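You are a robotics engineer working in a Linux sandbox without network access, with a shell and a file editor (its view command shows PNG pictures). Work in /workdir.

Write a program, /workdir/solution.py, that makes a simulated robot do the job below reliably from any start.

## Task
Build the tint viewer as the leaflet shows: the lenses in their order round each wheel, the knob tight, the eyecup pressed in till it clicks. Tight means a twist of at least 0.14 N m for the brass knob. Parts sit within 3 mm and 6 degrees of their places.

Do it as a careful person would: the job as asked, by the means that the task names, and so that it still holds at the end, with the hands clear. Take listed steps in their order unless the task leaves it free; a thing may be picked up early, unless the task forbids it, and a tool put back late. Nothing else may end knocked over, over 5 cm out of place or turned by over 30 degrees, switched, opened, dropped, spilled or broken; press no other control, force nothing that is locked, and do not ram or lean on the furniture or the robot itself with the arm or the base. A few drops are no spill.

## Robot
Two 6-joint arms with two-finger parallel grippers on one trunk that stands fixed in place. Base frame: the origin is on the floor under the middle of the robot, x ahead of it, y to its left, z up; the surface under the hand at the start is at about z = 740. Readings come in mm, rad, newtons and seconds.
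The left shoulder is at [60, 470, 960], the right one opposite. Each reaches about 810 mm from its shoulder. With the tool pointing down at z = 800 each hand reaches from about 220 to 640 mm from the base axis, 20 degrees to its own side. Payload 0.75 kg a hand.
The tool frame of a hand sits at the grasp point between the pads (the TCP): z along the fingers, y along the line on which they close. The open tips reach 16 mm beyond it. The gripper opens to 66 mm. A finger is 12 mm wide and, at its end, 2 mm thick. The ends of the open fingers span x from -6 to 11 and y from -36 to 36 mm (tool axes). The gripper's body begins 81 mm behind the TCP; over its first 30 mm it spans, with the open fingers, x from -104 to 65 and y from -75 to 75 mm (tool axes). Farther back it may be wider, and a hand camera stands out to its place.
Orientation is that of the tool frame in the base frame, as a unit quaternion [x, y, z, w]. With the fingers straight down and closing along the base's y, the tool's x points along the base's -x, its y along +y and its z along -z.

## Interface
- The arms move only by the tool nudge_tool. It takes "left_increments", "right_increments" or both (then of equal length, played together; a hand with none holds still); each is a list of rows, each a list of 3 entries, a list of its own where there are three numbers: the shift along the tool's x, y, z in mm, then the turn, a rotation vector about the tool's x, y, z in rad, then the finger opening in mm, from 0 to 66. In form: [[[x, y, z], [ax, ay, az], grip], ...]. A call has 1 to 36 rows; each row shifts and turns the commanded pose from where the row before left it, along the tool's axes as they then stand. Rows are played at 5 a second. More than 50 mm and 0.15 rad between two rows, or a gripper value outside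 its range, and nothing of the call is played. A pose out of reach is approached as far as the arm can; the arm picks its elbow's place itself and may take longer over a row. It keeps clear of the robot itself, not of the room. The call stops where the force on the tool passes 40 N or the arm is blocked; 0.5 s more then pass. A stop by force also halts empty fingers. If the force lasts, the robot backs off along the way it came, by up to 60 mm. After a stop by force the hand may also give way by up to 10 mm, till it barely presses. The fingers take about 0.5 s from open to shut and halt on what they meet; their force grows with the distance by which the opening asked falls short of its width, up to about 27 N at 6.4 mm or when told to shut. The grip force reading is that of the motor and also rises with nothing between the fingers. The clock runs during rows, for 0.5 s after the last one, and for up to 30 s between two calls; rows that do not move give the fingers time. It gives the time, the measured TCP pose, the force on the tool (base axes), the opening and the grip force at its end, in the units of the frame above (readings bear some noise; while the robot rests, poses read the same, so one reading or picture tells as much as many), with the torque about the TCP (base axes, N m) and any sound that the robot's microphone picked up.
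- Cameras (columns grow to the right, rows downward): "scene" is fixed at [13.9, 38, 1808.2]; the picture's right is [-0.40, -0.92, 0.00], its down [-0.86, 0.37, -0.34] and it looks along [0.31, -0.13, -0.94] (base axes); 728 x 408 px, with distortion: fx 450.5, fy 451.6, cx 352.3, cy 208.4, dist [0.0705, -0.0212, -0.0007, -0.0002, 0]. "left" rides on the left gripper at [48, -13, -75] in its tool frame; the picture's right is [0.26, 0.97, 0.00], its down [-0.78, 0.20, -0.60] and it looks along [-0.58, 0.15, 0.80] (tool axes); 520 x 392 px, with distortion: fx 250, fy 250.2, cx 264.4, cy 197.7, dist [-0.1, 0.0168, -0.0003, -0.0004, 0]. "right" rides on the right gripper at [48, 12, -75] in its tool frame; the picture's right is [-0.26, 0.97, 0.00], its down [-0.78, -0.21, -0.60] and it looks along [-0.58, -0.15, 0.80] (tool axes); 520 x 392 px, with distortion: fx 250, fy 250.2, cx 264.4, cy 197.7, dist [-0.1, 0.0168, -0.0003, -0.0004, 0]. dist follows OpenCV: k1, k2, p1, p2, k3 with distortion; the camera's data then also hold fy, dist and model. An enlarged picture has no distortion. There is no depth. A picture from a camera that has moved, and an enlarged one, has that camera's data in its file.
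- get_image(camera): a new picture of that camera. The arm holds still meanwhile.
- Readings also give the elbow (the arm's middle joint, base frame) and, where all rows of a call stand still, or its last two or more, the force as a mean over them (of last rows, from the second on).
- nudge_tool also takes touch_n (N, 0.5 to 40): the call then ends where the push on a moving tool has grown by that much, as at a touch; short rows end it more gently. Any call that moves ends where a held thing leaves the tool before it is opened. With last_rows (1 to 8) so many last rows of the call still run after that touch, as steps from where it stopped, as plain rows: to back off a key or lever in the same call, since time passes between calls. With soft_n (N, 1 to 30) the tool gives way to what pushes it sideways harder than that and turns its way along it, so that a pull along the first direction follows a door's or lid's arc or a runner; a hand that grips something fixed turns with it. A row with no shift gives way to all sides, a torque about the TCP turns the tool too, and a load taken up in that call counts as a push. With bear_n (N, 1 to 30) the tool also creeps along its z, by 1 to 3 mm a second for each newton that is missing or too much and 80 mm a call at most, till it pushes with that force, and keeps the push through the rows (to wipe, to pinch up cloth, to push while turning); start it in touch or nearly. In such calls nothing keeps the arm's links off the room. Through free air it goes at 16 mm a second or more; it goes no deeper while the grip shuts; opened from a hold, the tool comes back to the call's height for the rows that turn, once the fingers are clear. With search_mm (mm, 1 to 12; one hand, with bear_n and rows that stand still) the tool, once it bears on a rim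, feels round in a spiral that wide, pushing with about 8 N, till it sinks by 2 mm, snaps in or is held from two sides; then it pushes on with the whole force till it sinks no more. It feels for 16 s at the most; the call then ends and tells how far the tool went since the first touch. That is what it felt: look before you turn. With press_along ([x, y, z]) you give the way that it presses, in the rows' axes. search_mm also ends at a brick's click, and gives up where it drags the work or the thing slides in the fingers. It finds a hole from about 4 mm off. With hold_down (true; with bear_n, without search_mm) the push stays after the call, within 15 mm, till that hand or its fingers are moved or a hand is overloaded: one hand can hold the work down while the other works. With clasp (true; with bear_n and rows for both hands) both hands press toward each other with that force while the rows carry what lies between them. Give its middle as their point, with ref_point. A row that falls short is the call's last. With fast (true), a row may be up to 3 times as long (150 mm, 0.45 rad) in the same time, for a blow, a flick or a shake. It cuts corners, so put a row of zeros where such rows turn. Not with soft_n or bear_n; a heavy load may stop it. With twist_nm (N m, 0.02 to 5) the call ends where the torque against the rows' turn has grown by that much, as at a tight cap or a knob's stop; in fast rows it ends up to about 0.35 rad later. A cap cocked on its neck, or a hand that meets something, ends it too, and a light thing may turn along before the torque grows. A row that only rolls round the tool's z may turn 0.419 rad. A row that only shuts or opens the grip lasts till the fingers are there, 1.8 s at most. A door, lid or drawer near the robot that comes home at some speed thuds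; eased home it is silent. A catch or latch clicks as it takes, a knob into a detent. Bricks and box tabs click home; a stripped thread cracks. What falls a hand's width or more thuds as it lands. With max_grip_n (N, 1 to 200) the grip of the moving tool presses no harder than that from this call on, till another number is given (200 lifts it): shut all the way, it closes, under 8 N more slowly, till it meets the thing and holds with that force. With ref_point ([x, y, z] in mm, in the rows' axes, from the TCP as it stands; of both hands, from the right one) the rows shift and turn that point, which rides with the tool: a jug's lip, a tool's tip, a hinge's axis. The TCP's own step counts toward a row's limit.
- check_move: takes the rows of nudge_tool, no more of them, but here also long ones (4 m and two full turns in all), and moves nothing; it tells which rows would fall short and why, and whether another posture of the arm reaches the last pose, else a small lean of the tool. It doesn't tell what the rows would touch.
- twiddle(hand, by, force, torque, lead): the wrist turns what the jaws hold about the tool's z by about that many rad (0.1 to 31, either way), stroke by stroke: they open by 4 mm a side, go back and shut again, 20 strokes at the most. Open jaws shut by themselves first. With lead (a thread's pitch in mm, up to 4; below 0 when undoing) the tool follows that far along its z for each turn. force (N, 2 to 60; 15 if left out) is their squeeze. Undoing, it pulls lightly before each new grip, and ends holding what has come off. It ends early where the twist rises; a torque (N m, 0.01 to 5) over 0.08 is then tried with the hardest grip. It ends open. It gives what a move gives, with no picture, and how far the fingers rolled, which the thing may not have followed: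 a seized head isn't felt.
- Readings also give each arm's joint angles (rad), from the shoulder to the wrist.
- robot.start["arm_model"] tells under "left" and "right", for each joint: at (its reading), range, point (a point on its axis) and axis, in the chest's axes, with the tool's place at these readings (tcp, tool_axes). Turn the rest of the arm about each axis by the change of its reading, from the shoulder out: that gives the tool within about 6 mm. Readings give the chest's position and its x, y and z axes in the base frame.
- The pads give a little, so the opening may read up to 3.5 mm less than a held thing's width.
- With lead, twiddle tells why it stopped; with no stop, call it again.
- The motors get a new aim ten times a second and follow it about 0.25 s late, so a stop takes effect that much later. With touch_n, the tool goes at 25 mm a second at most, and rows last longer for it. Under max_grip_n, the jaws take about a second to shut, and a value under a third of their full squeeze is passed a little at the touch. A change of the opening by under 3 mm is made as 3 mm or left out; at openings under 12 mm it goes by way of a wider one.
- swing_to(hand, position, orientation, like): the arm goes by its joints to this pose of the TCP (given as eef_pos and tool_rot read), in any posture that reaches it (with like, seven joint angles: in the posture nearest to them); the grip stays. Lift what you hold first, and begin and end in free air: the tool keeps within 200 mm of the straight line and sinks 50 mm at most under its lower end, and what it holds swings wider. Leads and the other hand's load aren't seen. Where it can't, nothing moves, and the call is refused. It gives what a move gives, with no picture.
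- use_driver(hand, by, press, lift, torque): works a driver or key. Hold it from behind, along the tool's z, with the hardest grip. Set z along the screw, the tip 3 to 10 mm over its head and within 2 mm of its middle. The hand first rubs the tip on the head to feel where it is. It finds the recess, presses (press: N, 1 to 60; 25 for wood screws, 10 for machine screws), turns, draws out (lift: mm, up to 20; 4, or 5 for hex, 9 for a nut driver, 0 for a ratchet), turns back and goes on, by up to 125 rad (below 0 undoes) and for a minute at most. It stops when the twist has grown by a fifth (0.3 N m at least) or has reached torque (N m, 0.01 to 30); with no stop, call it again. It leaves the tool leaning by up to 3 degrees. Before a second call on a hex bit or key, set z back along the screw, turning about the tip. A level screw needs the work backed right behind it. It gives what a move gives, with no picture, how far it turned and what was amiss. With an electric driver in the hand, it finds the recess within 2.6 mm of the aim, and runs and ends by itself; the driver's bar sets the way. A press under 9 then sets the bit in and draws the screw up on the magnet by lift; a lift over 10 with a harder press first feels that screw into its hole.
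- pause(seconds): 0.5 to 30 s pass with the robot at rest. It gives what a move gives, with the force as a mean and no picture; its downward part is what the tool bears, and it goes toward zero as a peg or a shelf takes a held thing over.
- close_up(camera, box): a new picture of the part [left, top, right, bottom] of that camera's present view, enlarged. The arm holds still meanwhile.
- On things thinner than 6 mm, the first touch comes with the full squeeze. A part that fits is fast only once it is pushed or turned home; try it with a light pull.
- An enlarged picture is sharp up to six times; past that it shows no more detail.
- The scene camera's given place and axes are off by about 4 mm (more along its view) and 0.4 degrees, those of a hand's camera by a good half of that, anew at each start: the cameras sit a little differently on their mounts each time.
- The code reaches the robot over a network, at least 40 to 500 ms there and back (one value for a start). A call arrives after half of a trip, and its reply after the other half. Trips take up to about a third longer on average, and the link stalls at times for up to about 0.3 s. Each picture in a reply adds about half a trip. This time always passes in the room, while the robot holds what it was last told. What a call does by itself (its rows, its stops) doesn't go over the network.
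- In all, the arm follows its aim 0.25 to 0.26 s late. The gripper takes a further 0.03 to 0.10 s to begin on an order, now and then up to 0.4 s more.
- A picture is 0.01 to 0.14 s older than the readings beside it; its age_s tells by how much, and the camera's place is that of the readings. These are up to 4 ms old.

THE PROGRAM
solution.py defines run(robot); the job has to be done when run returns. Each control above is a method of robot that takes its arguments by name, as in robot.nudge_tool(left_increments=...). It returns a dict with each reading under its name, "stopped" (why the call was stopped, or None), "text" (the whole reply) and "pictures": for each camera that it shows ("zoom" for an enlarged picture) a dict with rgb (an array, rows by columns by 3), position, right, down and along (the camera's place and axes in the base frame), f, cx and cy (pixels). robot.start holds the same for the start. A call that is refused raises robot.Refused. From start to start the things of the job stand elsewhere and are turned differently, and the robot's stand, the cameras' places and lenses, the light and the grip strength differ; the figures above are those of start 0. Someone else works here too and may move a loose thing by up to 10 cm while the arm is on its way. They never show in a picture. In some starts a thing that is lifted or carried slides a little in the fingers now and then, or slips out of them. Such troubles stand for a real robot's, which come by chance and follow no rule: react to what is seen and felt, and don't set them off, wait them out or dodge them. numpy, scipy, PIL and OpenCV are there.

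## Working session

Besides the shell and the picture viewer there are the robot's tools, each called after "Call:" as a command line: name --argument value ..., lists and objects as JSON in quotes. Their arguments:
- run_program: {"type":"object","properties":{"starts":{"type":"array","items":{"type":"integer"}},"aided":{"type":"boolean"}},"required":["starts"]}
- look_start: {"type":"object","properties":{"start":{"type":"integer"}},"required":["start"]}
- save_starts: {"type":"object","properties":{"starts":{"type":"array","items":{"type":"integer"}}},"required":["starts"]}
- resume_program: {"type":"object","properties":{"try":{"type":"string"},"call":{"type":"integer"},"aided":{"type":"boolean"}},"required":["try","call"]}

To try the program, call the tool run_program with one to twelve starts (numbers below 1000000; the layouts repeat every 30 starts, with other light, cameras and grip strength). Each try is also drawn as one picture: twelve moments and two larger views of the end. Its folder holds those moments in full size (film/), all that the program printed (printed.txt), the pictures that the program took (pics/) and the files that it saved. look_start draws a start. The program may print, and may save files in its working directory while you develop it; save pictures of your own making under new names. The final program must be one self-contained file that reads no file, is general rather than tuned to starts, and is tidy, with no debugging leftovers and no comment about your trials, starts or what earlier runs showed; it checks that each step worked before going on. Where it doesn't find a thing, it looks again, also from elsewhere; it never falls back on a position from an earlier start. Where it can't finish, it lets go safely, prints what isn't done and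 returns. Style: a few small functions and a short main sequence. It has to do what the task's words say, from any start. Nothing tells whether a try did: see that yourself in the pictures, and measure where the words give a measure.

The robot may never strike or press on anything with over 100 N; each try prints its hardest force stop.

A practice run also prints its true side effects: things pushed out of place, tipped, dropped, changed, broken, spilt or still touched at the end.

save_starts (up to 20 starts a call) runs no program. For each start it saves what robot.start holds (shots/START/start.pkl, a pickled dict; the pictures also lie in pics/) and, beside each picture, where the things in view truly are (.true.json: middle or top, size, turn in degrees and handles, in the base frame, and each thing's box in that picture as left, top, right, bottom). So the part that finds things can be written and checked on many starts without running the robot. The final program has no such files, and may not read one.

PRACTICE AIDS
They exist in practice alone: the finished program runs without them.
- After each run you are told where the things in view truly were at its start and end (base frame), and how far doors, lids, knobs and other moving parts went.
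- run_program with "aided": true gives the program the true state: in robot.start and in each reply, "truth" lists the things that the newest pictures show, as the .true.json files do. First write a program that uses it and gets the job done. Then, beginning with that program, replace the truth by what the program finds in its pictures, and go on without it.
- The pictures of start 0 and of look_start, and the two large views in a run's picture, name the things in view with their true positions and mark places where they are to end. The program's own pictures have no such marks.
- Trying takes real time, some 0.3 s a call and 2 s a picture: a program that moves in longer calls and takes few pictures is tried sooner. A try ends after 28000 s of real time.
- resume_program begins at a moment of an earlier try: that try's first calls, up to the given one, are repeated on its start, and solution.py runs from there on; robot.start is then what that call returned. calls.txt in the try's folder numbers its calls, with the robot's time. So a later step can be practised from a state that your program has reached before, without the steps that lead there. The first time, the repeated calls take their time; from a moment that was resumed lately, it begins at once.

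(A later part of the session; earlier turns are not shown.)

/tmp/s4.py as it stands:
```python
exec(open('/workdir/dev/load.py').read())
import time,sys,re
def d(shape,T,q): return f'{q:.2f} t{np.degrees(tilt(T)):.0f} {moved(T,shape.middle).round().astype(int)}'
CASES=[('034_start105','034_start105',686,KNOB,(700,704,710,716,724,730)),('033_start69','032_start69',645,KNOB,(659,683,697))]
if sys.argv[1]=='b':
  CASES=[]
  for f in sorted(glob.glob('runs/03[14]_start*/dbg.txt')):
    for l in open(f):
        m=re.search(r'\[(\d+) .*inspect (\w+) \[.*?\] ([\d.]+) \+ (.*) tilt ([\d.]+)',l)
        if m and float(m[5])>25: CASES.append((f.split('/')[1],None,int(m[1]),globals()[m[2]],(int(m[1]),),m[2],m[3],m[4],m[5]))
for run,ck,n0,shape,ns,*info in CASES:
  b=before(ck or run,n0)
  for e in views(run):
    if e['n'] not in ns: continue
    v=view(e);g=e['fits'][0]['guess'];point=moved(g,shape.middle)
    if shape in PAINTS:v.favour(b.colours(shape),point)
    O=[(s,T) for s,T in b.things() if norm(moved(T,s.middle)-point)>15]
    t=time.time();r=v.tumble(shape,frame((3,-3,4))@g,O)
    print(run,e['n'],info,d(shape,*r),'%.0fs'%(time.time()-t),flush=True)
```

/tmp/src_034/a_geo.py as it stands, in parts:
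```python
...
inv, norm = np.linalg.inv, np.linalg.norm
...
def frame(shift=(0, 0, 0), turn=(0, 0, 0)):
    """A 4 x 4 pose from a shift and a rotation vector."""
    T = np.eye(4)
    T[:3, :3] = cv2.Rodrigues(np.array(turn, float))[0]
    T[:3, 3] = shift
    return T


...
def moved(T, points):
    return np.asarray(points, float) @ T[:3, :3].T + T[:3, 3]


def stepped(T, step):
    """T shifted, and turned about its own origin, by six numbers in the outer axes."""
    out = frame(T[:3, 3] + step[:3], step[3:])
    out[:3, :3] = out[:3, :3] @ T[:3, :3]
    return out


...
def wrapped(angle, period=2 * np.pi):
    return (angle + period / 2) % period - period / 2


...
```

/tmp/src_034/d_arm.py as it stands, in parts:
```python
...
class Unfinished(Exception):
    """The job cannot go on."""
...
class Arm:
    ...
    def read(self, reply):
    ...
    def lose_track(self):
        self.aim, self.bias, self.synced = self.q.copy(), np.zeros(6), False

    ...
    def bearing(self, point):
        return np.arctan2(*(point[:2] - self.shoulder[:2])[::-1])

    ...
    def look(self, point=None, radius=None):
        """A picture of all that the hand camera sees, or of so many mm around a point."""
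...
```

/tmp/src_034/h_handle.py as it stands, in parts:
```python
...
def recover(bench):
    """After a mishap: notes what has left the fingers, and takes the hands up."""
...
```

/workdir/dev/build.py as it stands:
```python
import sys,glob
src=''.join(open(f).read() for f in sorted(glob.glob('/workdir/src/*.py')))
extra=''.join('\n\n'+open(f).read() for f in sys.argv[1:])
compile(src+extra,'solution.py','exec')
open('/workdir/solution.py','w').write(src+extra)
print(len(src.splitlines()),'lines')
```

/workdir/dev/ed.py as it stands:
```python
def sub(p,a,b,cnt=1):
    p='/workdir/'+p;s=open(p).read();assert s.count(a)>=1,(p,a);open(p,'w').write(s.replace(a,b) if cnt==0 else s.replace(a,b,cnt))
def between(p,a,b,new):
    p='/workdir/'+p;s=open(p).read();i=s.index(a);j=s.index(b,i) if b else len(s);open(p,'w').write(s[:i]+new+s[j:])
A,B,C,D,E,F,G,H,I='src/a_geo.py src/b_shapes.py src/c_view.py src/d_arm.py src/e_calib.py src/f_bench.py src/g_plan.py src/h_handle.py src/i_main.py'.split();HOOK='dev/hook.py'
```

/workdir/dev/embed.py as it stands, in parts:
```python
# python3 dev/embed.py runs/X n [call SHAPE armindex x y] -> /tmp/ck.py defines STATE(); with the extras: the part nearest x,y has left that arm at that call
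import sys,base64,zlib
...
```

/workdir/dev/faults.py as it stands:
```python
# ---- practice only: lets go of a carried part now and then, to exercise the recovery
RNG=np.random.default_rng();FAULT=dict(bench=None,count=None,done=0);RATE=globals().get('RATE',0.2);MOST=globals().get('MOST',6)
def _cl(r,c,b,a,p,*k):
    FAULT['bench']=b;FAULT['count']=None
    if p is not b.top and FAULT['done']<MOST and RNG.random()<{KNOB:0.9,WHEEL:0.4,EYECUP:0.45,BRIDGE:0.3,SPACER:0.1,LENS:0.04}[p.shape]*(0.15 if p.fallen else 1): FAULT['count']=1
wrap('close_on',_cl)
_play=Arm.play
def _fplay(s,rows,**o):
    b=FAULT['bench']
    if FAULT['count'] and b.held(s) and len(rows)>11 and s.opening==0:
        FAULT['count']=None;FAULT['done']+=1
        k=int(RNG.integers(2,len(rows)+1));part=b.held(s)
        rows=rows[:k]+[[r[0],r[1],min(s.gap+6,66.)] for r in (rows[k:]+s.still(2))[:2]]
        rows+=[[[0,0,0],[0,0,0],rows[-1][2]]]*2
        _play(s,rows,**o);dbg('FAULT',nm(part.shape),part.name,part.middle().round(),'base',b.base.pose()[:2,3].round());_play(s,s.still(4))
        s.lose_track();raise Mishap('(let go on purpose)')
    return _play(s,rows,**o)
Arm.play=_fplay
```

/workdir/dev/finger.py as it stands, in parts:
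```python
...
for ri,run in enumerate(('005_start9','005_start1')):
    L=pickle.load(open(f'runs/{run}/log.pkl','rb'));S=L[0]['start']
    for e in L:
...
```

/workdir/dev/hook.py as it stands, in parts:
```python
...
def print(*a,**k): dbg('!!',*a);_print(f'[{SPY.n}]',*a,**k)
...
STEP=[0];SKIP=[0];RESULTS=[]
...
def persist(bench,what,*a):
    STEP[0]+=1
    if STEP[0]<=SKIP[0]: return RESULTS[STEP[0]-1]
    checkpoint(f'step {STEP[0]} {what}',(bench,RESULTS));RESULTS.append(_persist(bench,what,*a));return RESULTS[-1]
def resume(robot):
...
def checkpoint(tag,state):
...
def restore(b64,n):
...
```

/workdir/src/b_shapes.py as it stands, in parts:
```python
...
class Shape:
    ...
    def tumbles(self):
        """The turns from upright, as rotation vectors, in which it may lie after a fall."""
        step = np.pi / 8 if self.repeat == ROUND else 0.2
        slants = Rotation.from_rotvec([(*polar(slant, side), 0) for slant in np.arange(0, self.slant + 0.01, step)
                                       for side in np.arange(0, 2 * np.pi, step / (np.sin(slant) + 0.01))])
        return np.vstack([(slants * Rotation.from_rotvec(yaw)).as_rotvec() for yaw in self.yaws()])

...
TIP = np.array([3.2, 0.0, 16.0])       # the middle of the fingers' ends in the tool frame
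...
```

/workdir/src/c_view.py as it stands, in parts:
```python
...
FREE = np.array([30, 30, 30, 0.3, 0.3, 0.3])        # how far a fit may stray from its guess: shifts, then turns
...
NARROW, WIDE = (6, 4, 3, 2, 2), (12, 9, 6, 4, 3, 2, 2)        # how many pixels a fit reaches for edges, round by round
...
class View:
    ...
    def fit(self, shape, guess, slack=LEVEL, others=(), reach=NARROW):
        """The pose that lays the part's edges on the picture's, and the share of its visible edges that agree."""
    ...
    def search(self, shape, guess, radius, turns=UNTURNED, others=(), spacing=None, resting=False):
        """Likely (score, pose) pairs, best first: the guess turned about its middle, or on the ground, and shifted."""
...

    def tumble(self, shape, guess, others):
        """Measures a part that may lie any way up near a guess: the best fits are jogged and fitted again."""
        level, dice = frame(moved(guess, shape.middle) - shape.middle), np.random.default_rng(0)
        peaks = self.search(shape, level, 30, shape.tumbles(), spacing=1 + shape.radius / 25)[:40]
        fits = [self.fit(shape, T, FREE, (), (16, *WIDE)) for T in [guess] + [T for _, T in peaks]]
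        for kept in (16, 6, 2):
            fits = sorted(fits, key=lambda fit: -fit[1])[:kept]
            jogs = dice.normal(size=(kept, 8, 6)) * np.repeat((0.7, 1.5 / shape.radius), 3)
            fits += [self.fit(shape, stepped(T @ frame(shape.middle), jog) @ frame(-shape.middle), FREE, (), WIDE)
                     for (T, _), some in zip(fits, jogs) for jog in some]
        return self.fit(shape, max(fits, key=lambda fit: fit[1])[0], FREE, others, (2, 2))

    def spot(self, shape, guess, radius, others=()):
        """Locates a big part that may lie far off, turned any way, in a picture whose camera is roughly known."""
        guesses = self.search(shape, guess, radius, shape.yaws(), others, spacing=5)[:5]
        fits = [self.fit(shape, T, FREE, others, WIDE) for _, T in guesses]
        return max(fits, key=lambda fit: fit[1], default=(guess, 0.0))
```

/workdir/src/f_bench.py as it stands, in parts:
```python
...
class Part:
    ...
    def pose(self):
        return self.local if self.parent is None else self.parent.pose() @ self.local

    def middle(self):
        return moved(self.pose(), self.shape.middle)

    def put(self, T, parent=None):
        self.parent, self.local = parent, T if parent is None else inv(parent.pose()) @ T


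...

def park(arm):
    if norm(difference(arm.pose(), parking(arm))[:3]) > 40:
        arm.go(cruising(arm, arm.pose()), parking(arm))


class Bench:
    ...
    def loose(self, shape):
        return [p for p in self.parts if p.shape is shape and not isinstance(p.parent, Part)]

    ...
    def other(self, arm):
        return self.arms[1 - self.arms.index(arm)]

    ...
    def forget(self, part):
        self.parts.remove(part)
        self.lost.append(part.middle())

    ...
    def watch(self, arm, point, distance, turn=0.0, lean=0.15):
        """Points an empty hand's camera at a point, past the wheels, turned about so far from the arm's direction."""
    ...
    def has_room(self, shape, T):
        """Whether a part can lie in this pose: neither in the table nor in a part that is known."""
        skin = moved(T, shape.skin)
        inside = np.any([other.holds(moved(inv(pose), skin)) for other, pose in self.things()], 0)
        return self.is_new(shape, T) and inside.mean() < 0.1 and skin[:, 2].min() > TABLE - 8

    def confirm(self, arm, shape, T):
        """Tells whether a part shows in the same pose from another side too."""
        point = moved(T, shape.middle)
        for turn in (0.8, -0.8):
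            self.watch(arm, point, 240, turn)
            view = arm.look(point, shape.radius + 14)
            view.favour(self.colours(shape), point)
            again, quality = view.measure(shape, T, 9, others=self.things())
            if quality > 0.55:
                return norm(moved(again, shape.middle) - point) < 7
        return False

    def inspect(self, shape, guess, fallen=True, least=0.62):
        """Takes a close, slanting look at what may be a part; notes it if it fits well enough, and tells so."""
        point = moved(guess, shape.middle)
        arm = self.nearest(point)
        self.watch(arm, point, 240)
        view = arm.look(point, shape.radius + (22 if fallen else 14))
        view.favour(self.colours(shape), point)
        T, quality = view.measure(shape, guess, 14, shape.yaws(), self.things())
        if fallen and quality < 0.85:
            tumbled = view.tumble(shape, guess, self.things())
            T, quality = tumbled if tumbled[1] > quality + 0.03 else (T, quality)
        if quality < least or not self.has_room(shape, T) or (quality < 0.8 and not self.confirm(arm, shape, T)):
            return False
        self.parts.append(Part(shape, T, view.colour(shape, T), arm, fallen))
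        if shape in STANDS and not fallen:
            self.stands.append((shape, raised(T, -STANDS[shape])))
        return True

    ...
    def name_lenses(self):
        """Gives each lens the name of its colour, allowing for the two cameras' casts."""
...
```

View /workdir/v/a.png

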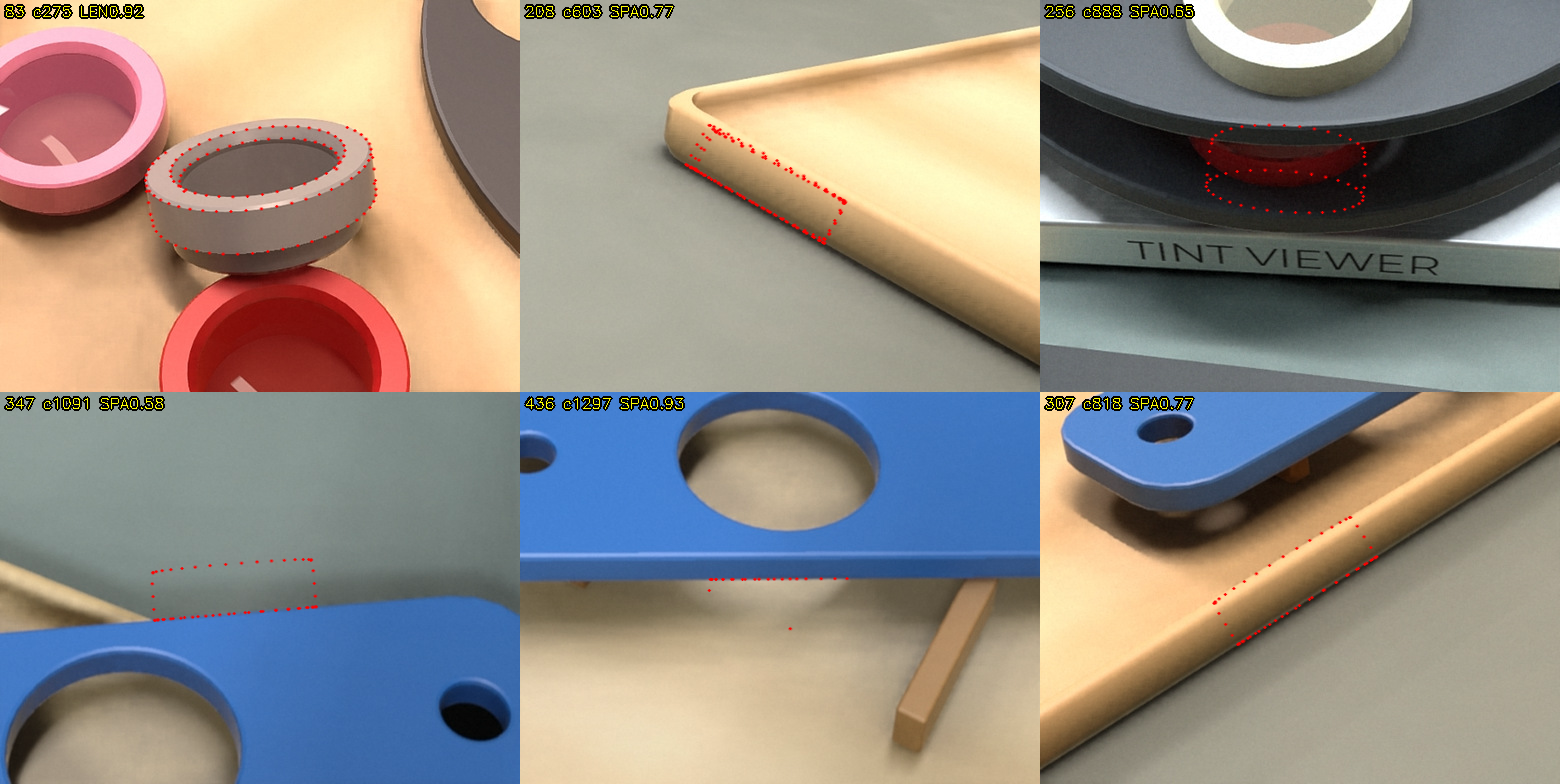

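```bash
cd /workdir && cat > /tmp/e1.py <<'EOF'
exec(open('/workdir/dev/ed.py').read())
between(C,"    def tumble(self","    def spot(self",'''    def tumble(self, shape, guess, others):
        """Measures a part that may lie any way up near a guess: the best fits are jogged and fitted again."""
        level, dice = frame(moved(guess, shape.middle) - shape.middle), np.random.default_rng(0)
        alike = [other for other in others if other[0] is shape]
        peaks = self.search(shape, level, 30, shape.tumbles(), alike, 1 + shape.radius / 25)[:40]
        fits = [self.fit(shape, T, FREE, alike, (16, *WIDE)) for T in [guess] + [T for _, T in peaks]]
        for kept in (16, 6, 2):
            fits = sorted(fits, key=lambda fit: -fit[1])[:kept]
            jogs = dice.normal(size=(kept, 8, 6)) * np.repeat((0.7, 1.5 / shape.radius), 3)
            fits += [self.fit(shape, stepped(T @ frame(shape.middle), jog) @ frame(-shape.middle), FREE, alike, WIDE)
                     for (T, _), some in zip(fits, jogs) for jog in some]
        return self.fit(shape, max(fits, key=lambda fit: fit[1])[0], FREE, others, (2, 2))

''')
sub(F,'''        if quality < least or not self.has_room(shape, T) or (quality < 0.8 and not self.confirm(arm, shape, T)):
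''','''        sure = quality > (0.88 if fallen else 0.8)
        if quality < least or not self.has_room(shape, T) or not (sure or self.confirm(arm, shape, T)):
''')
EOF
python3 /tmp/e1.py; (time python3 /tmp/s4.py a) > /tmp/a.out 2>&1 & cd /workdir && (time python3 /tmp/s4.py b) > /tmp/b.out 2>&1; wait; cat /tmp/a.out; grep -v SPACER /tmp/b.out; grep -n "inspect\|FAULT\|scan" runs/034_start102/dbg.txt | sed -n 20,60p
```

```text
034_start105 700 [] 0.91 t42 [438 -92 808] 8s
034_start105 704 [] 0.89 t42 [438 -92 808] 7s
034_start105 710 [] 0.84 t42 [438 -92 808] 5s
034_start105 716 [] 0.89 t42 [438 -92 808] 6s
034_start105 724 [] 0.89 t42 [438 -92 808] 10s
034_start105 730 [] 0.86 t42 [438 -92 808] 10s
033_start69 659 [] 0.91 t121 [396 -37 759] 10s
033_start69 683 [] 0.92 t121 [396 -37 759] 6s
033_start69 697 [] 0.88 t121 [396 -37 759] 6s

real	1m10.734s
user	0m43.354s
sys	0m0.268s
031_start31 290 ['LENS', '0.94', '[ 425. -297.  759.]', '26.4'] 0.96 t26 [ 425 -297  759] 12s
031_start31 313 ['LENS', '0.57', '[ 397. -101.  763.]', '142.4'] 0.48 t180 [ 397 -114  780] 11s
031_start31 384 ['LENS', '0.89', '[ 448. -227.  761.]', '33.5'] 0.89 t33 [ 448 -227  760] 12s
031_start38 332 ['LENS', '0.91', '[ 385. -235.  754.]', '180.0'] 0.89 t180 [ 385 -236  753] 12s
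031_start38 940 ['EYECUP', '0.84', '[ 488. -168.  760.]', '89.7'] 0.86 t90 [ 488 -168  761] 7s
031_start38 1064 ['EYECUP', '0.86', '[ 488. -168.  761.]', '90.0'] 0.88 t90 [ 488 -168  762] 7s
031_start38 1231 ['EYECUP', '0.84', '[ 488. -168.  761.]', '90.0'] 0.85 t90 [ 488 -168  762] 6s
031_start39 499 ['LENS', '0.87', '[278. 134. 748.]', '179.6'] 0.88 t180 [277 134 748] 9s
031_start42 275 ['LENS', '0.92', '[ 414. -354.  760.]', '30.6'] 0.94 t31 [ 414 -355  759] 8s
031_start45 527 ['LENS', '0.56', '[ 361. -100.  789.]', '117.2'] 0.00 t68 [ 385 -100  763] 10s
031_start48 423 ['LENS', '0.71', '[ 362. -146.  779.]', '62.2'] 0.74 t62 [ 363 -147  779] 15s
034_start100 901 ['KNOB', '0.75', '[ 389. -183.  754.]', '179.4'] 0.91 t180 [ 390 -184  756] 7s
034_start100 1032 ['EYECUP', '0.87', '[ 405. -148.  766.]', '90.0'] 0.83 t90 [ 405 -148  766] 10s
034_start101 634 ['LENS', '0.85', '[398. -90. 748.]', '179.8'] 0.86 t180 [399 -90 749] 10s
034_start101 874 ['KNOB', '0.84', '[349.   7. 833.]', '27.3'] 0.90 t27 [348   6 834] 4s
034_start92 590 ['WHEEL', '0.82', '[392. -35. 785.]', '31.5'] 0.82 t31 [392 -35 785] 13s
034_start92 869 ['KNOB', '0.85', '[368. -22. 812.]', '177.4'] 0.97 t178 [369 -21 813] 5s
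034_start94 762 ['KNOB', '0.83', '[ 471. -147.  749.]', '179.5'] 0.97 t180 [ 471 -148  751] 4s
034_start95 842 ['KNOB', '0.86', '[336. -22. 813.]', '169.2'] 0.95 t169 [337 -23 814] 5s
034_start95 974 ['EYECUP', '0.73', '[486. -45. 754.]', '179.4'] 0.73 t179 [486 -45 755] 5s

real	3m29.118s
user	2m39.688s
sys	0m1.293s
39:[87 150s] inspect LENS [ 308. -456.  745.] 0.92 + [ 306. -455.  753.] tilt 0.0
40:[89 153s] inspect EYECUP [ 481. -237.  745.] 0.9 + [ 481. -236.  760.] tilt 0.0
41:[89 153s] scan [454.  75. 745.] (0.5, False, 0.7)
43:[96 164s] inspect SPACER [338.  79. 751.] 0.89 + [338.  79. 756.] tilt 0.0
92:[209 350s] FAULT WHEEL None [333. -51. 854.] base [328. -53.]
95:[220 367s] inspect WHEEL [328. -53. 763.] 0.17 
96:[220 367s] scan [333. -52. 745.] (0, True, 0.62)
97:[224 385s] inspect WHEEL [328. -57. 745.] 0.15 
98:[224 385s] scan [328. -53. 754.] (0, True, 0.62)
99:[228 404s] inspect WHEEL [370. -35. 745.] 0.22 
100:[228 404s] scan [333. -52. 745.] (0.9, True, 0.62)
101:[232 424s] inspect WHEEL [369. -52. 745.] 0.16 
102:[232 424s] scan [328. -53. 754.] (0.9, True, 0.62)
103:[236 443s] inspect WHEEL [364. -65. 766.] 0.19 
104:[236 443s] scan [333. -52. 745.] (-0.9, True, 0.62)
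105:[240 461s] inspect WHEEL [359. -46. 767.] 0.22 
106:[240 461s] scan [328. -53. 754.] (-0.9, True, 0.62)
107:[244 479s] inspect WHEEL [364. -47. 767.] 0.22 
108:[244 479s] scan [333. -52. 745.] (0.4, True, 0.62)
109:[248 496s] inspect WHEEL [365. -35. 767.] 0.21 
110:[248 496s] scan [328. -53. 754.] (0.4, True, 0.62)
111:[250 507s] scan [338. -87. 745.] (0.4, True, 0.62)
112:[252 514s] scan [338. 103. 745.] (0.4, True, 0.62)
113:[255 525s] scan [518. -87. 745.] (0.4, True, 0.62)
114:[258 536s] scan [ 338. -277.  745.] (0.4, True, 0.62)
115:[260 544s] scan [518. 103. 745.] (0.4, True, 0.62)
116:[263 555s] scan [ 518. -277.  745.] (0.4, True, 0.62)
117:[266 566s] scan [338. 293. 745.] (0.4, True, 0.62)
118:[269 575s] scan [518. 293. 745.] (0.4, True, 0.62)
119:[271 582s] scan [ 338. -467.  745.] (0.4, True, 0.62)
120:[274 591s] scan [ 518. -467.  745.] (0.4, True, 0.62)
121:[278 606s] inspect WHEEL [ 578. -401.  745.] 0.24 
122:[278 606s] scan [333. -52. 745.] (-0.6, True, 0.52)
123:[282 626s] inspect WHEEL [370. -40. 745.] 0.21 
124:[282 626s] scan [328. -53. 754.] (-0.6, True, 0.52)
125:[286 643s] inspect WHEEL [365. -41. 766.] 0.26 
126:[286 643s] scan [338. -87. 745.] (-0.6, True, 0.52)
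127:[288 653s] scan [338. 103. 745.] (-0.6, True, 0.52)
128:[291 665s] scan [518. -87. 745.] (-0.6, True, 0.52)
129:[294 678s] scan [ 338. -277.  745.] (-0.6, True, 0.52)
130:[296 686s] scan [518. 103. 745.] (-0.6, True, 0.52)
```

```bash
cd /workdir && cat > /tmp/e1.py <<'EOF'
exec(open('/workdir/dev/ed.py').read())
sub(F,'''def park(arm):
''','''def turn_toward(arm, T):
    """The turn from the arm's direction after which its camera faces the upper side of a slanting part."""
    back = -T[:2, 2] if T[2, 2] > -0.01 else T[:2, 2]
    return np.clip(wrapped(np.arctan2(back[1], back[0]) - arm.bearing(T[:3, 3])), -1.9, 1.9) * (norm(back) > 0.3)


def park(arm):
''')
sub(F,"            self.watch(arm, point, 240, turn)\n","            self.watch(arm, point, 240, turn_toward(arm, T) + turn)\n")
sub(F,'''        self.watch(arm, point, 240)
        view = arm.look(point, shape.radius + (22''','''        self.watch(arm, point, 240, turn_toward(arm, guess))
        view = arm.look(point, shape.radius + (22''')
sub(HOOK,"    checkpoint(f'step","    if SKIP[0] and STEP[0]>SKIP[0]+globals().get('STEPS',99): raise Unfinished('enough')\n    checkpoint(f'step")
sub('dev/faults.py',"    FAULT['bench']=b;","    global RNG\n    if FAULT['bench'] is None: RNG=np.random.default_rng(int(abs(SPY.start['left_eef_pos'][0]*977+SPY.start['pictures']['left']['f']*1e4)))\n    FAULT['bench']=b;")
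EOF
python3 /tmp/e1.py; grep -n "checkpoint" runs/034_start102/dbg.txt runs/034_start106/dbg.txt runs/034_start93/dbg.txt | tail -20; grep -n "FAULT\|route" runs/034_start93/dbg.txt | head; grep "checkpoint" runs/034_start105/dbg.txt | tail -1; grep -B8 -A3 FAULT runs/034_start105/dbg.txt | tail -14
```

```text
runs/034_start102/dbg.txt:1:[2 2s] == checkpoint step 1 calibration
runs/034_start102/dbg.txt:17:[41 69s] == checkpoint step 2 parts
runs/034_start102/dbg.txt:57:[122 205s] == checkpoint step 3 base
runs/034_start102/dbg.txt:72:[167 273s] == checkpoint step 4 spacer
runs/034_start102/dbg.txt:84:[193 318s] == checkpoint step 5 squaring up
runs/034_start102/dbg.txt:86:[196 325s] == checkpoint step 6 wheel
runs/034_start106/dbg.txt:1:[2 2s] == checkpoint step 1 calibration
runs/034_start106/dbg.txt:17:[41 78s] == checkpoint step 2 parts
runs/034_start106/dbg.txt:56:[118 220s] == checkpoint step 3 base
runs/034_start106/dbg.txt:71:[157 283s] == checkpoint step 4 spacer
runs/034_start106/dbg.txt:83:[188 335s] == checkpoint step 5 squaring up
runs/034_start106/dbg.txt:85:[190 338s] == checkpoint step 6 wheel
runs/034_start93/dbg.txt:1:[2 2s] == checkpoint step 1 calibration
runs/034_start93/dbg.txt:17:[41 71s] == checkpoint step 2 parts
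runs/034_start93/dbg.txt:58:[124 215s] == checkpoint step 3 base
runs/034_start93/dbg.txt:73:[169 285s] == checkpoint step 4 spacer
runs/034_start93/dbg.txt:85:[198 326s] == checkpoint step 5 squaring up
runs/034_start93/dbg.txt:87:[201 334s] == checkpoint step 6 wheel
74:[169 285s] route left lean 0.14 facing -60 -69 from [342.  84. 751.] to [338. -56. 756.] 
88:[201 334s] route left lean 0.14 facing -15 -69 from [536. 230. 745.] to [339. -55. 763.] 
93:[213 359s] FAULT WHEEL None [341. -55. 854.] base [339. -55.]
[672 1282s] == checkpoint step 25 knob
[644 1172s] inspect BRIDGE [444. -53. 817.] 0.12 
--
[669 1279s]   grip 55 gap 55.4 [-0.  -0.2 -2. ] [-0.   0.   0.1]
[672 1282s]   sight BRIDGE [ 0.1 -1.  -0.3] [0. 0. 0.] 0.94
[672 1282s] == checkpoint step 25 knob
[672 1282s] route right lean 0.0 facing 75 58 from [ 507. -184.  745.] to [389. -51. 831.] 
[675 1292s]   sight KNOB [ 0.4 -0.4 -0.5] [ 0.  0. -0.] 0.96
[680 1299s]   settle 0 [-0.1 -0.6 -0.3] [-0.1 -0.   0.1]
[681 1299s]   sight KNOB [-0.1  0.1 -0.3] [ 0. -0. -0.] 0.9
[682 1301s]   grip 0 gap 29.2 [-0.2 -0.3 -0.4] [-0.1  0.1 -0.1]
[684 1307s] FAULT KNOB None [402. -62. 862.] base [389. -51.]
[685 1309s] !! knob: (let go on purpose)
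[689 1315s]   grip 10.0 gap 10.1 [-0.   0.1  0. ] [ 0.  0. -0.]
[694 1321s] inspect KNOB [389. -51. 831.] 0.36 
```

```bash
cd /workdir && cat > dev/embeds.py <<'EOF'
# python3 dev/embeds.py STEPS run:ck[:call:SHAPE:arm:x:y] ... -> /tmp/ck.py; the case is picked by the time of robot.start
import sys,base64,zlib,pickle
cases=[]
for a in sys.argv[2:]:
    run,ck,*rest=a.split(':');call=int(rest[0]) if rest else int(ck)
    L=pickle.load(open(f'runs/{run}/log.pkl','rb'));t=[e['r']['t'] for e in L if e['kind']=='call' and e['n']<=call and 't' in e['r']][-1]
    cases.append((t,base64.b64encode(zlib.compress(open(f'runs/{run}/ck_{ck}.pkl','rb').read())).decode(),call,rest[1:]))
open('/tmp/ck.py','w').write(f'''STEPS={sys.argv[1]}
CASES={cases!r}
def STATE():
    t,s,call,rest=min(CASES,key=lambda c:abs(c[0]-SPY.start.get('t',0)))
    st=restore(s,call);b=st[0]
    if rest:
        b.name_lenses()
        for a in b.arms: a.read(SPY.start);a.lose_track();a.opening=min(a.gap,66.)
        a=b.arms[int(rest[1])];p=min(b.loose(globals()[rest[0]]),key=lambda p:norm(p.middle()[:2]-(float(rest[2]),float(rest[3]))));p.put(frame(moved(a.pose(),TIP)));b.forget(p);recover(b)
    return st
''')
print([(c[0],c[2]) for c in cases])
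EOF
grep route runs/034_start106/dbg.txt runs/034_start102/dbg.txt; python3 dev/embeds.py 2 034_start102:196:210:WHEEL:0:533:230 034_start106:190:202:WHEEL:0:583:330 034_start93:201:214:WHEEL:0:536:230 034_start105:672:685:KNOB:1:507:-184 && python3 dev/build.py dev/hook.py /tmp/ck.py
```

```text
runs/034_start106/dbg.txt:[157 283s] route left lean 0.0 facing -45 -46 from [394. 186. 752.] to [388.  38. 756.] 
runs/034_start106/dbg.txt:[190 338s] route left lean 0.0 facing 0 -61 from [588. 332. 745.] to [388.  38. 763.] 
runs/034_start102/dbg.txt:[167 273s] route left lean 0.07 facing -45 -60 from [338.  79. 752.] to [328. -53. 756.] 
runs/034_start102/dbg.txt:[196 325s] route left lean 0.14 facing -16 -75 from [533. 224. 745.] to [328. -53. 763.] 
[(352.0, 210), (362.4, 202), (360.2, 214), (1309.2, 685)]
1720 lines
```

Call:
resume_program --try "034_start102" --call 210

```text
start 102: the program ran to its end; ended at 606 s after 82 calls; force stops 0; side effects: none; picture: runs/035_start102/film.png
truly, at the start (base frame, mm): tint viewer base middle [505.0, -57.0, 787.0], turned -91.0 degrees; white spacer middle [339.0, 84.0, 755.0], turned -90.0 degrees; white spacer middle [409.0, 84.0, 755.0], turned -90.0 degrees; white spacer middle [339.0, -244.0, 755.0], turned -90.0 degrees; lens wheel middle [533.0, 230.0, 754.0], turned -90.0 degrees; red tint lens middle [407.0, -374.0, 752.0], turned -90.0 degrees; orange tint lens middle [337.0, 282.0, 752.0], turned -90.0 degrees; yellow tint lens middle [337.0, -306.0, 752.0], turned -90.0 degrees; green tint lens middle [407.0, 146.0, 752.0], turned -90.0 degrees; brown tint lens middle [337.0, 214.0, 752.0], turned -90.0 degrees; grey tint lens middle [407.0, -442.0, 752.0], turned -90.0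 degrees; lens wheel middle [533.0, -390.0, 754.0], turned -90.0 degrees; blue tint lens middle [407.0, 282.0, 752.0], turned -90.0 degrees; teal tint lens middle [315.0, -451.0, 752.0], turned 93.0 degrees; cream tint lens middle [407.0, 214.0, 752.0], turned -90.0 degrees; pink tint lens middle [407.0, -306.0, 752.0], turned -90.0 degrees
truly, at the end (base frame, mm): tint viewer base middle [351.0, -48.0, 787.0], turned -89.0 degrees; white spacer middle [331.0, -49.0, 760.0], turned -108.0 degrees; white spacer middle [408.0, 86.0, 755.0], turned -90.0 degrees; white spacer middle [339.0, -244.0, 755.0], turned -90.0 degrees; lens wheel middle [331.0, -49.0, 773.0], turned 90.0 degrees; red tint lens middle [407.0, -374.0, 752.0], turned -90.0 degrees; orange tint lens middle [337.0, 285.0, 752.0], turned -90.0 degrees; yellow tint lens middle [337.0, -306.0, 752.0], turned -90.0 degrees; green tint lens middle [386.0, -48.0, 771.0], turned -60.0 degrees; brown tint lens middle [337.0, 217.0, 752.0], turned -90.0 degrees; grey tint lens middle [407.0, -442.0, 752.0], turned -90.0 degrees; lens wheel middle [533.0, -390.0, 754.0], turned -90.0 degrees; blue tint lens middle [407.0, 284.0, 752.0], turned -90.0 degrees; teal tint lens middle [315.0, -451.0, 752.0], turned 93.0 degrees; cream tint lens middle [407.0, 216.0, 752.0], turned -90.0 degrees; pink tint lens middle [407.0, -306.0, 752.0], turned -90.0 degrees
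[292] ll last):
  File "solution.py", line 1816, in run
    try: (globals().get('test') or (resume if 'STATE' in globals() else _run))(SPY)
         ~~~~~~~~~~~~~~~~~~~~~~~~~~~~~~~~~~~~~~~~~~~~~~~~~~~~~~~~~~~~~~~~~~~~~^^^^^
  File "solution.py", line 1811, in resume
    build(bench);clear_hands(bench)
    ~~~~~^^^^^^^
  File "solution.py", line 1684, in build
    add_wheel(bench, 9, LOWER)
    ~~~~~~~~~^^^^^^^^^^^^^^^^^
  File "solution.py", line 1676, in add_wheel
    persist(bench, colour + " lens", fit, LENS, Seat(wheel, upright(*place, 0), 6), colour)
    ~~~~~~~^^^^^^^^^^^^^^^^^^^^^^^^^^^^^^^^^^^^^^^^^^^^^^^^^^^^^^^^^^^^^^^^^^^^^^^^^^^^^^^^
  File "solution.py", line 1806, in persist
    if SKIP[0] and STEP[0]>SKIP[0]+globals().get('STEPS',99): raise Unfinished('enough')
                                                              ^^^^^^^^^^^^^^^^^^^^^^^^^^
<run_path>.Unfinished: enough

[292] real 281 s, cpu 128 s
```

Call:
resume_program --try "034_start106" --call 202

```text
start 106: the program ran to its end; ended at 545 s after 73 calls; force stops 0; side effects: none; picture: runs/036_start106/film.png
truly, at the start (base frame, mm): tint viewer base middle [518.0, 38.0, 787.0], turned -89.0 degrees; white spacer middle [389.0, 184.0, 755.0], turned -90.0 degrees; white spacer middle [459.0, 184.0, 755.0], turned -90.0 degrees; white spacer middle [389.0, -144.0, 755.0], turned -90.0 degrees; lens wheel middle [583.0, 330.0, 754.0], turned -90.0 degrees; red tint lens middle [457.0, -274.0, 752.0], turned -90.0 degrees; orange tint lens middle [377.0, 344.0, 752.0], turned -102.0 degrees; yellow tint lens middle [387.0, -206.0, 752.0], turned -90.0 degrees; green tint lens middle [457.0, 246.0, 752.0], turned -90.0 degrees; brown tint lens middle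 [408.0, 444.0, 747.0], turned 143.0 degrees; grey tint lens middle [457.0, -342.0, 752.0], turned -90.0 degrees; lens wheel middle [583.0, -290.0, 754.0], turned -90.0 degrees; blue tint lens middle [457.0, 382.0, 752.0], turned -90.0 degrees; teal tint lens middle [387.0, -342.0, 752.0], turned -90.0 degrees; cream tint lens middle [442.0, 313.0, 752.0], turned -179.0 degrees; pink tint lens middle [457.0, -206.0, 752.0], turned -90.0 degrees
truly, at the end (base frame, mm): tint viewer base middle [402.0, 37.0, 787.0], turned -91.0 degrees; white spacer middle [382.0, 37.0, 760.0], turned -90.0 degrees; white spacer middle [457.0, 188.0, 755.0], turned -91.0 degrees; white spacer middle [389.0, -144.0, 755.0], turned -90.0 degrees; lens wheel middle [382.0, 37.0, 773.0], turned 90.0 degrees; red tint lens middle [457.0, -274.0, 752.0], turned -90.0 degrees; orange tint lens middle [377.0, 349.0, 752.0], turned -103.0 degrees; yellow tint lens middle [387.0, -206.0, 752.0], turned -90.0 degrees; green tint lens middle [436.0, 37.0, 771.0], turned -91.0 degrees; brown tint lens middle [408.0, 447.0, 747.0], turned 144.0 degrees; grey tint lens middle [457.0, -342.0, 752.0], turned -90.0 degrees; lens wheel middle [583.0, -290.0, 754.0], turned -90.0 degrees; blue tint lens middle [457.0, 386.0, 752.0], turned -91.0 degrees; teal tint lens middle [387.0, -342.0, 752.0], turned -90.0 degrees; cream tint lens middle [441.0, 317.0, 752.0], turned -179.0 degrees; pink tint lens middle [457.0, -206.0, 752.0], turned -90.0 degrees
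[275] ll last):
  File "solution.py", line 1816, in run
    try: (globals().get('test') or (resume if 'STATE' in globals() else _run))(SPY)
         ~~~~~~~~~~~~~~~~~~~~~~~~~~~~~~~~~~~~~~~~~~~~~~~~~~~~~~~~~~~~~~~~~~~~~^^^^^
  File "solution.py", line 1811, in resume
    build(bench);clear_hands(bench)
    ~~~~~^^^^^^^
  File "solution.py", line 1684, in build
    add_wheel(bench, 9, LOWER)
    ~~~~~~~~~^^^^^^^^^^^^^^^^^
  File "solution.py", line 1676, in add_wheel
    persist(bench, colour + " lens", fit, LENS, Seat(wheel, upright(*place, 0), 6), colour)
    ~~~~~~~^^^^^^^^^^^^^^^^^^^^^^^^^^^^^^^^^^^^^^^^^^^^^^^^^^^^^^^^^^^^^^^^^^^^^^^^^^^^^^^^
  File "solution.py", line 1806, in persist
    if SKIP[0] and STEP[0]>SKIP[0]+globals().get('STEPS',99): raise Unfinished('enough')
                                                              ^^^^^^^^^^^^^^^^^^^^^^^^^^
<run_path>.Unfinished: enough

[275] real 202 s, cpu 59 s
```

Call:
resume_program --try "034_start93" --call 214

```text
start 93: the program ran to its end; ended at 520 s after 71 calls; force stops 0; side effects: none; picture: runs/037_start93/film.png
truly, at the start (base frame, mm): tint viewer base middle [520.0, -66.0, 787.0], turned -84.0 degrees; white spacer middle [339.0, 84.0, 755.0], turned -90.0 degrees; white spacer middle [409.0, 84.0, 755.0], turned -90.0 degrees; white spacer middle [339.0, -244.0, 755.0], turned -90.0 degrees; lens wheel middle [533.0, 230.0, 754.0], turned -90.0 degrees; red tint lens middle [407.0, -374.0, 752.0], turned -90.0 degrees; orange tint lens middle [337.0, 282.0, 752.0], turned -90.0 degrees; yellow tint lens middle [337.0, -306.0, 752.0], turned -90.0 degrees; green tint lens middle [407.0, 146.0, 752.0], turned -90.0 degrees; brown tint lens middle [337.0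, 214.0, 752.0], turned -90.0 degrees; grey tint lens middle [399.0, -452.0, 752.0], turned 118.0 degrees; lens wheel middle [533.0, -390.0, 754.0], turned -90.0 degrees; blue tint lens middle [407.0, 282.0, 752.0], turned -90.0 degrees; teal tint lens middle [337.0, -442.0, 752.0], turned -90.0 degrees; cream tint lens middle [407.0, 214.0, 752.0], turned -90.0 degrees; pink tint lens middle [407.0, -306.0, 752.0], turned -90.0 degrees
truly, at the end (base frame, mm): tint viewer base middle [357.0, -54.0, 787.0], turned -84.0 degrees; white spacer middle [337.0, -56.0, 760.0], turned -99.0 degrees; white spacer middle [409.0, 84.0, 755.0], turned -90.0 degrees; white spacer middle [339.0, -244.0, 755.0], turned -90.0 degrees; lens wheel middle [337.0, -56.0, 773.0], turned -145.0 degrees; red tint lens middle [407.0, -374.0, 752.0], turned -90.0 degrees; orange tint lens middle [337.0, 282.0, 752.0], turned -90.0 degrees; yellow tint lens middle [337.0, -306.0, 752.0], turned -90.0 degrees; green tint lens middle [391.0, -51.0, 771.0], turned -69.0 degrees; brown tint lens middle [337.0, 214.0, 752.0], turned -90.0 degrees; grey tint lens middle [399.0, -452.0, 752.0], turned 118.0 degrees; lens wheel middle [533.0, -390.0, 754.0], turned -90.0 degrees; blue tint lens middle [407.0, 282.0, 752.0], turned -90.0 degrees; teal tint lens middle [337.0, -442.0, 752.0], turned -90.0 degrees; cream tint lens middle [407.0, 214.0, 752.0], turned -90.0 degrees; pink tint lens middle [407.0, -306.0, 752.0], turned -90.0 degrees
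[285] ll last):
  File "solution.py", line 1816, in run
    try: (globals().get('test') or (resume if 'STATE' in globals() else _run))(SPY)
         ~~~~~~~~~~~~~~~~~~~~~~~~~~~~~~~~~~~~~~~~~~~~~~~~~~~~~~~~~~~~~~~~~~~~~^^^^^
  File "solution.py", line 1811, in resume
    build(bench);clear_hands(bench)
    ~~~~~^^^^^^^
  File "solution.py", line 1684, in build
    add_wheel(bench, 9, LOWER)
    ~~~~~~~~~^^^^^^^^^^^^^^^^^
  File "solution.py", line 1676, in add_wheel
    persist(bench, colour + " lens", fit, LENS, Seat(wheel, upright(*place, 0), 6), colour)
    ~~~~~~~^^^^^^^^^^^^^^^^^^^^^^^^^^^^^^^^^^^^^^^^^^^^^^^^^^^^^^^^^^^^^^^^^^^^^^^^^^^^^^^^
  File "solution.py", line 1806, in persist
    if SKIP[0] and STEP[0]>SKIP[0]+globals().get('STEPS',99): raise Unfinished('enough')
                                                              ^^^^^^^^^^^^^^^^^^^^^^^^^^
<run_path>.Unfinished: enough

[285] real 159 s, cpu 48 s
```

Call:
resume_program --try "034_start105" --call 685

```text
start 105: the program ran to its end; ended at 1626 s after 154 calls; force stops 0; side effects: none; picture: runs/038_start105/film.png
truly, at the start (base frame, mm): tint viewer base middle [480.0, -27.0, 787.0], turned -96.0 degrees; white spacer middle [389.0, 134.0, 755.0], turned -90.0 degrees; white spacer middle [459.0, 134.0, 755.0], turned -90.0 degrees; white spacer middle [389.0, -194.0, 755.0], turned -90.0 degrees; lens wheel middle [583.0, 280.0, 754.0], turned -90.0 degrees; red tint lens middle [449.0, -202.0, 752.0], turned -176.0 degrees; orange tint lens middle [387.0, 332.0, 752.0], turned -90.0 degrees; yellow tint lens middle [387.0, -256.0, 752.0], turned -90.0 degrees; green tint lens middle [457.0, 196.0, 752.0], turned -90.0 degrees; brown tint lens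 middle [389.0, 273.0, 752.0], turned -92.0 degrees; grey tint lens middle [457.0, -392.0, 752.0], turned -90.0 degrees; lens wheel middle [583.0, -340.0, 754.0], turned -90.0 degrees; blue tint lens middle [457.0, 332.0, 752.0], turned -90.0 degrees; teal tint lens middle [387.0, -392.0, 752.0], turned -90.0 degrees; cream tint lens middle [457.0, 264.0, 752.0], turned -90.0 degrees; pink tint lens middle [457.0, -256.0, 752.0], turned -90.0 degrees
truly, at the end (base frame, mm): tint viewer base middle [406.0, -60.0, 787.0], turned -94.0 degrees; white spacer middle [386.0, -58.0, 786.0], turned -105.0 degrees; white spacer middle [386.0, -59.0, 812.0], turned -107.0 degrees; white spacer middle [386.0, -58.0, 760.0], turned -76.0 degrees; lens wheel middle [386.0, -58.0, 799.0], turned -151.0 degrees; red tint lens middle [332.0, -55.0, 771.0], turned 149.0 degrees; orange tint lens middle [356.0, -103.0, 771.0], turned -79.0 degrees; yellow tint lens middle [411.0, -106.0, 771.0], turned -19.0 degrees; green tint lens middle [440.0, -61.0, 771.0], turned -121.0 degrees; brown tint lens middle [415.0, -13.0, 771.0], turned 131.0 degrees; grey tint lens middle [362.0, -10.0, 771.0], turned -18.0 degrees; lens wheel middle [386.0, -58.0, 773.0], turned -33.0 degrees; blue tint lens middle [332.0, -57.0, 797.0], turned -55.0 degrees; teal tint lens middle [358.0, -105.0, 797.0], turned -80.0 degrees; cream tint lens middle [412.0, -105.0, 797.0], turned 175.0 degrees; pink tint lens middle [440.0, -59.0, 797.0], turned -93.0 degrees
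[711] knob: the fingers did not get round it
[729] knob: the fingers did not get round it
[746] knob: the fingers did not get round it
[764] knob: it has swung in the fingers
[839] Traceback (most recent call last):
  File "solution.py", line 1816, in run
    try: (globals().get('test') or (resume if 'STATE' in globals() else _run))(SPY)
         ~~~~~~~~~~~~~~~~~~~~~~~~~~~~~~~~~~~~~~~~~~~~~~~~~~~~~~~~~~~~~~~~~~~~~^^^^^
  File "solution.py", line 1811, in resume
    build(bench);clear_hands(bench)
    ~~~~~^^^^^^^
  File "solution.py", line 1693, in build
    cup = persist(bench, "eyecup", fit, EYECUP, Seat(bridge, upright(0, 0, 2), 5))
  File "solution.py", line 1806, in persist
    if SKIP[0] and STEP[0]>SKIP[0]+globals().get('STEPS',99): raise Unfinished('enough')
                                                              ^^^^^^^^^^^^^^^^^^^^^^^^^^
<run_path>.Unfinished: enough

[839] real 895 s, cpu 50 s
```

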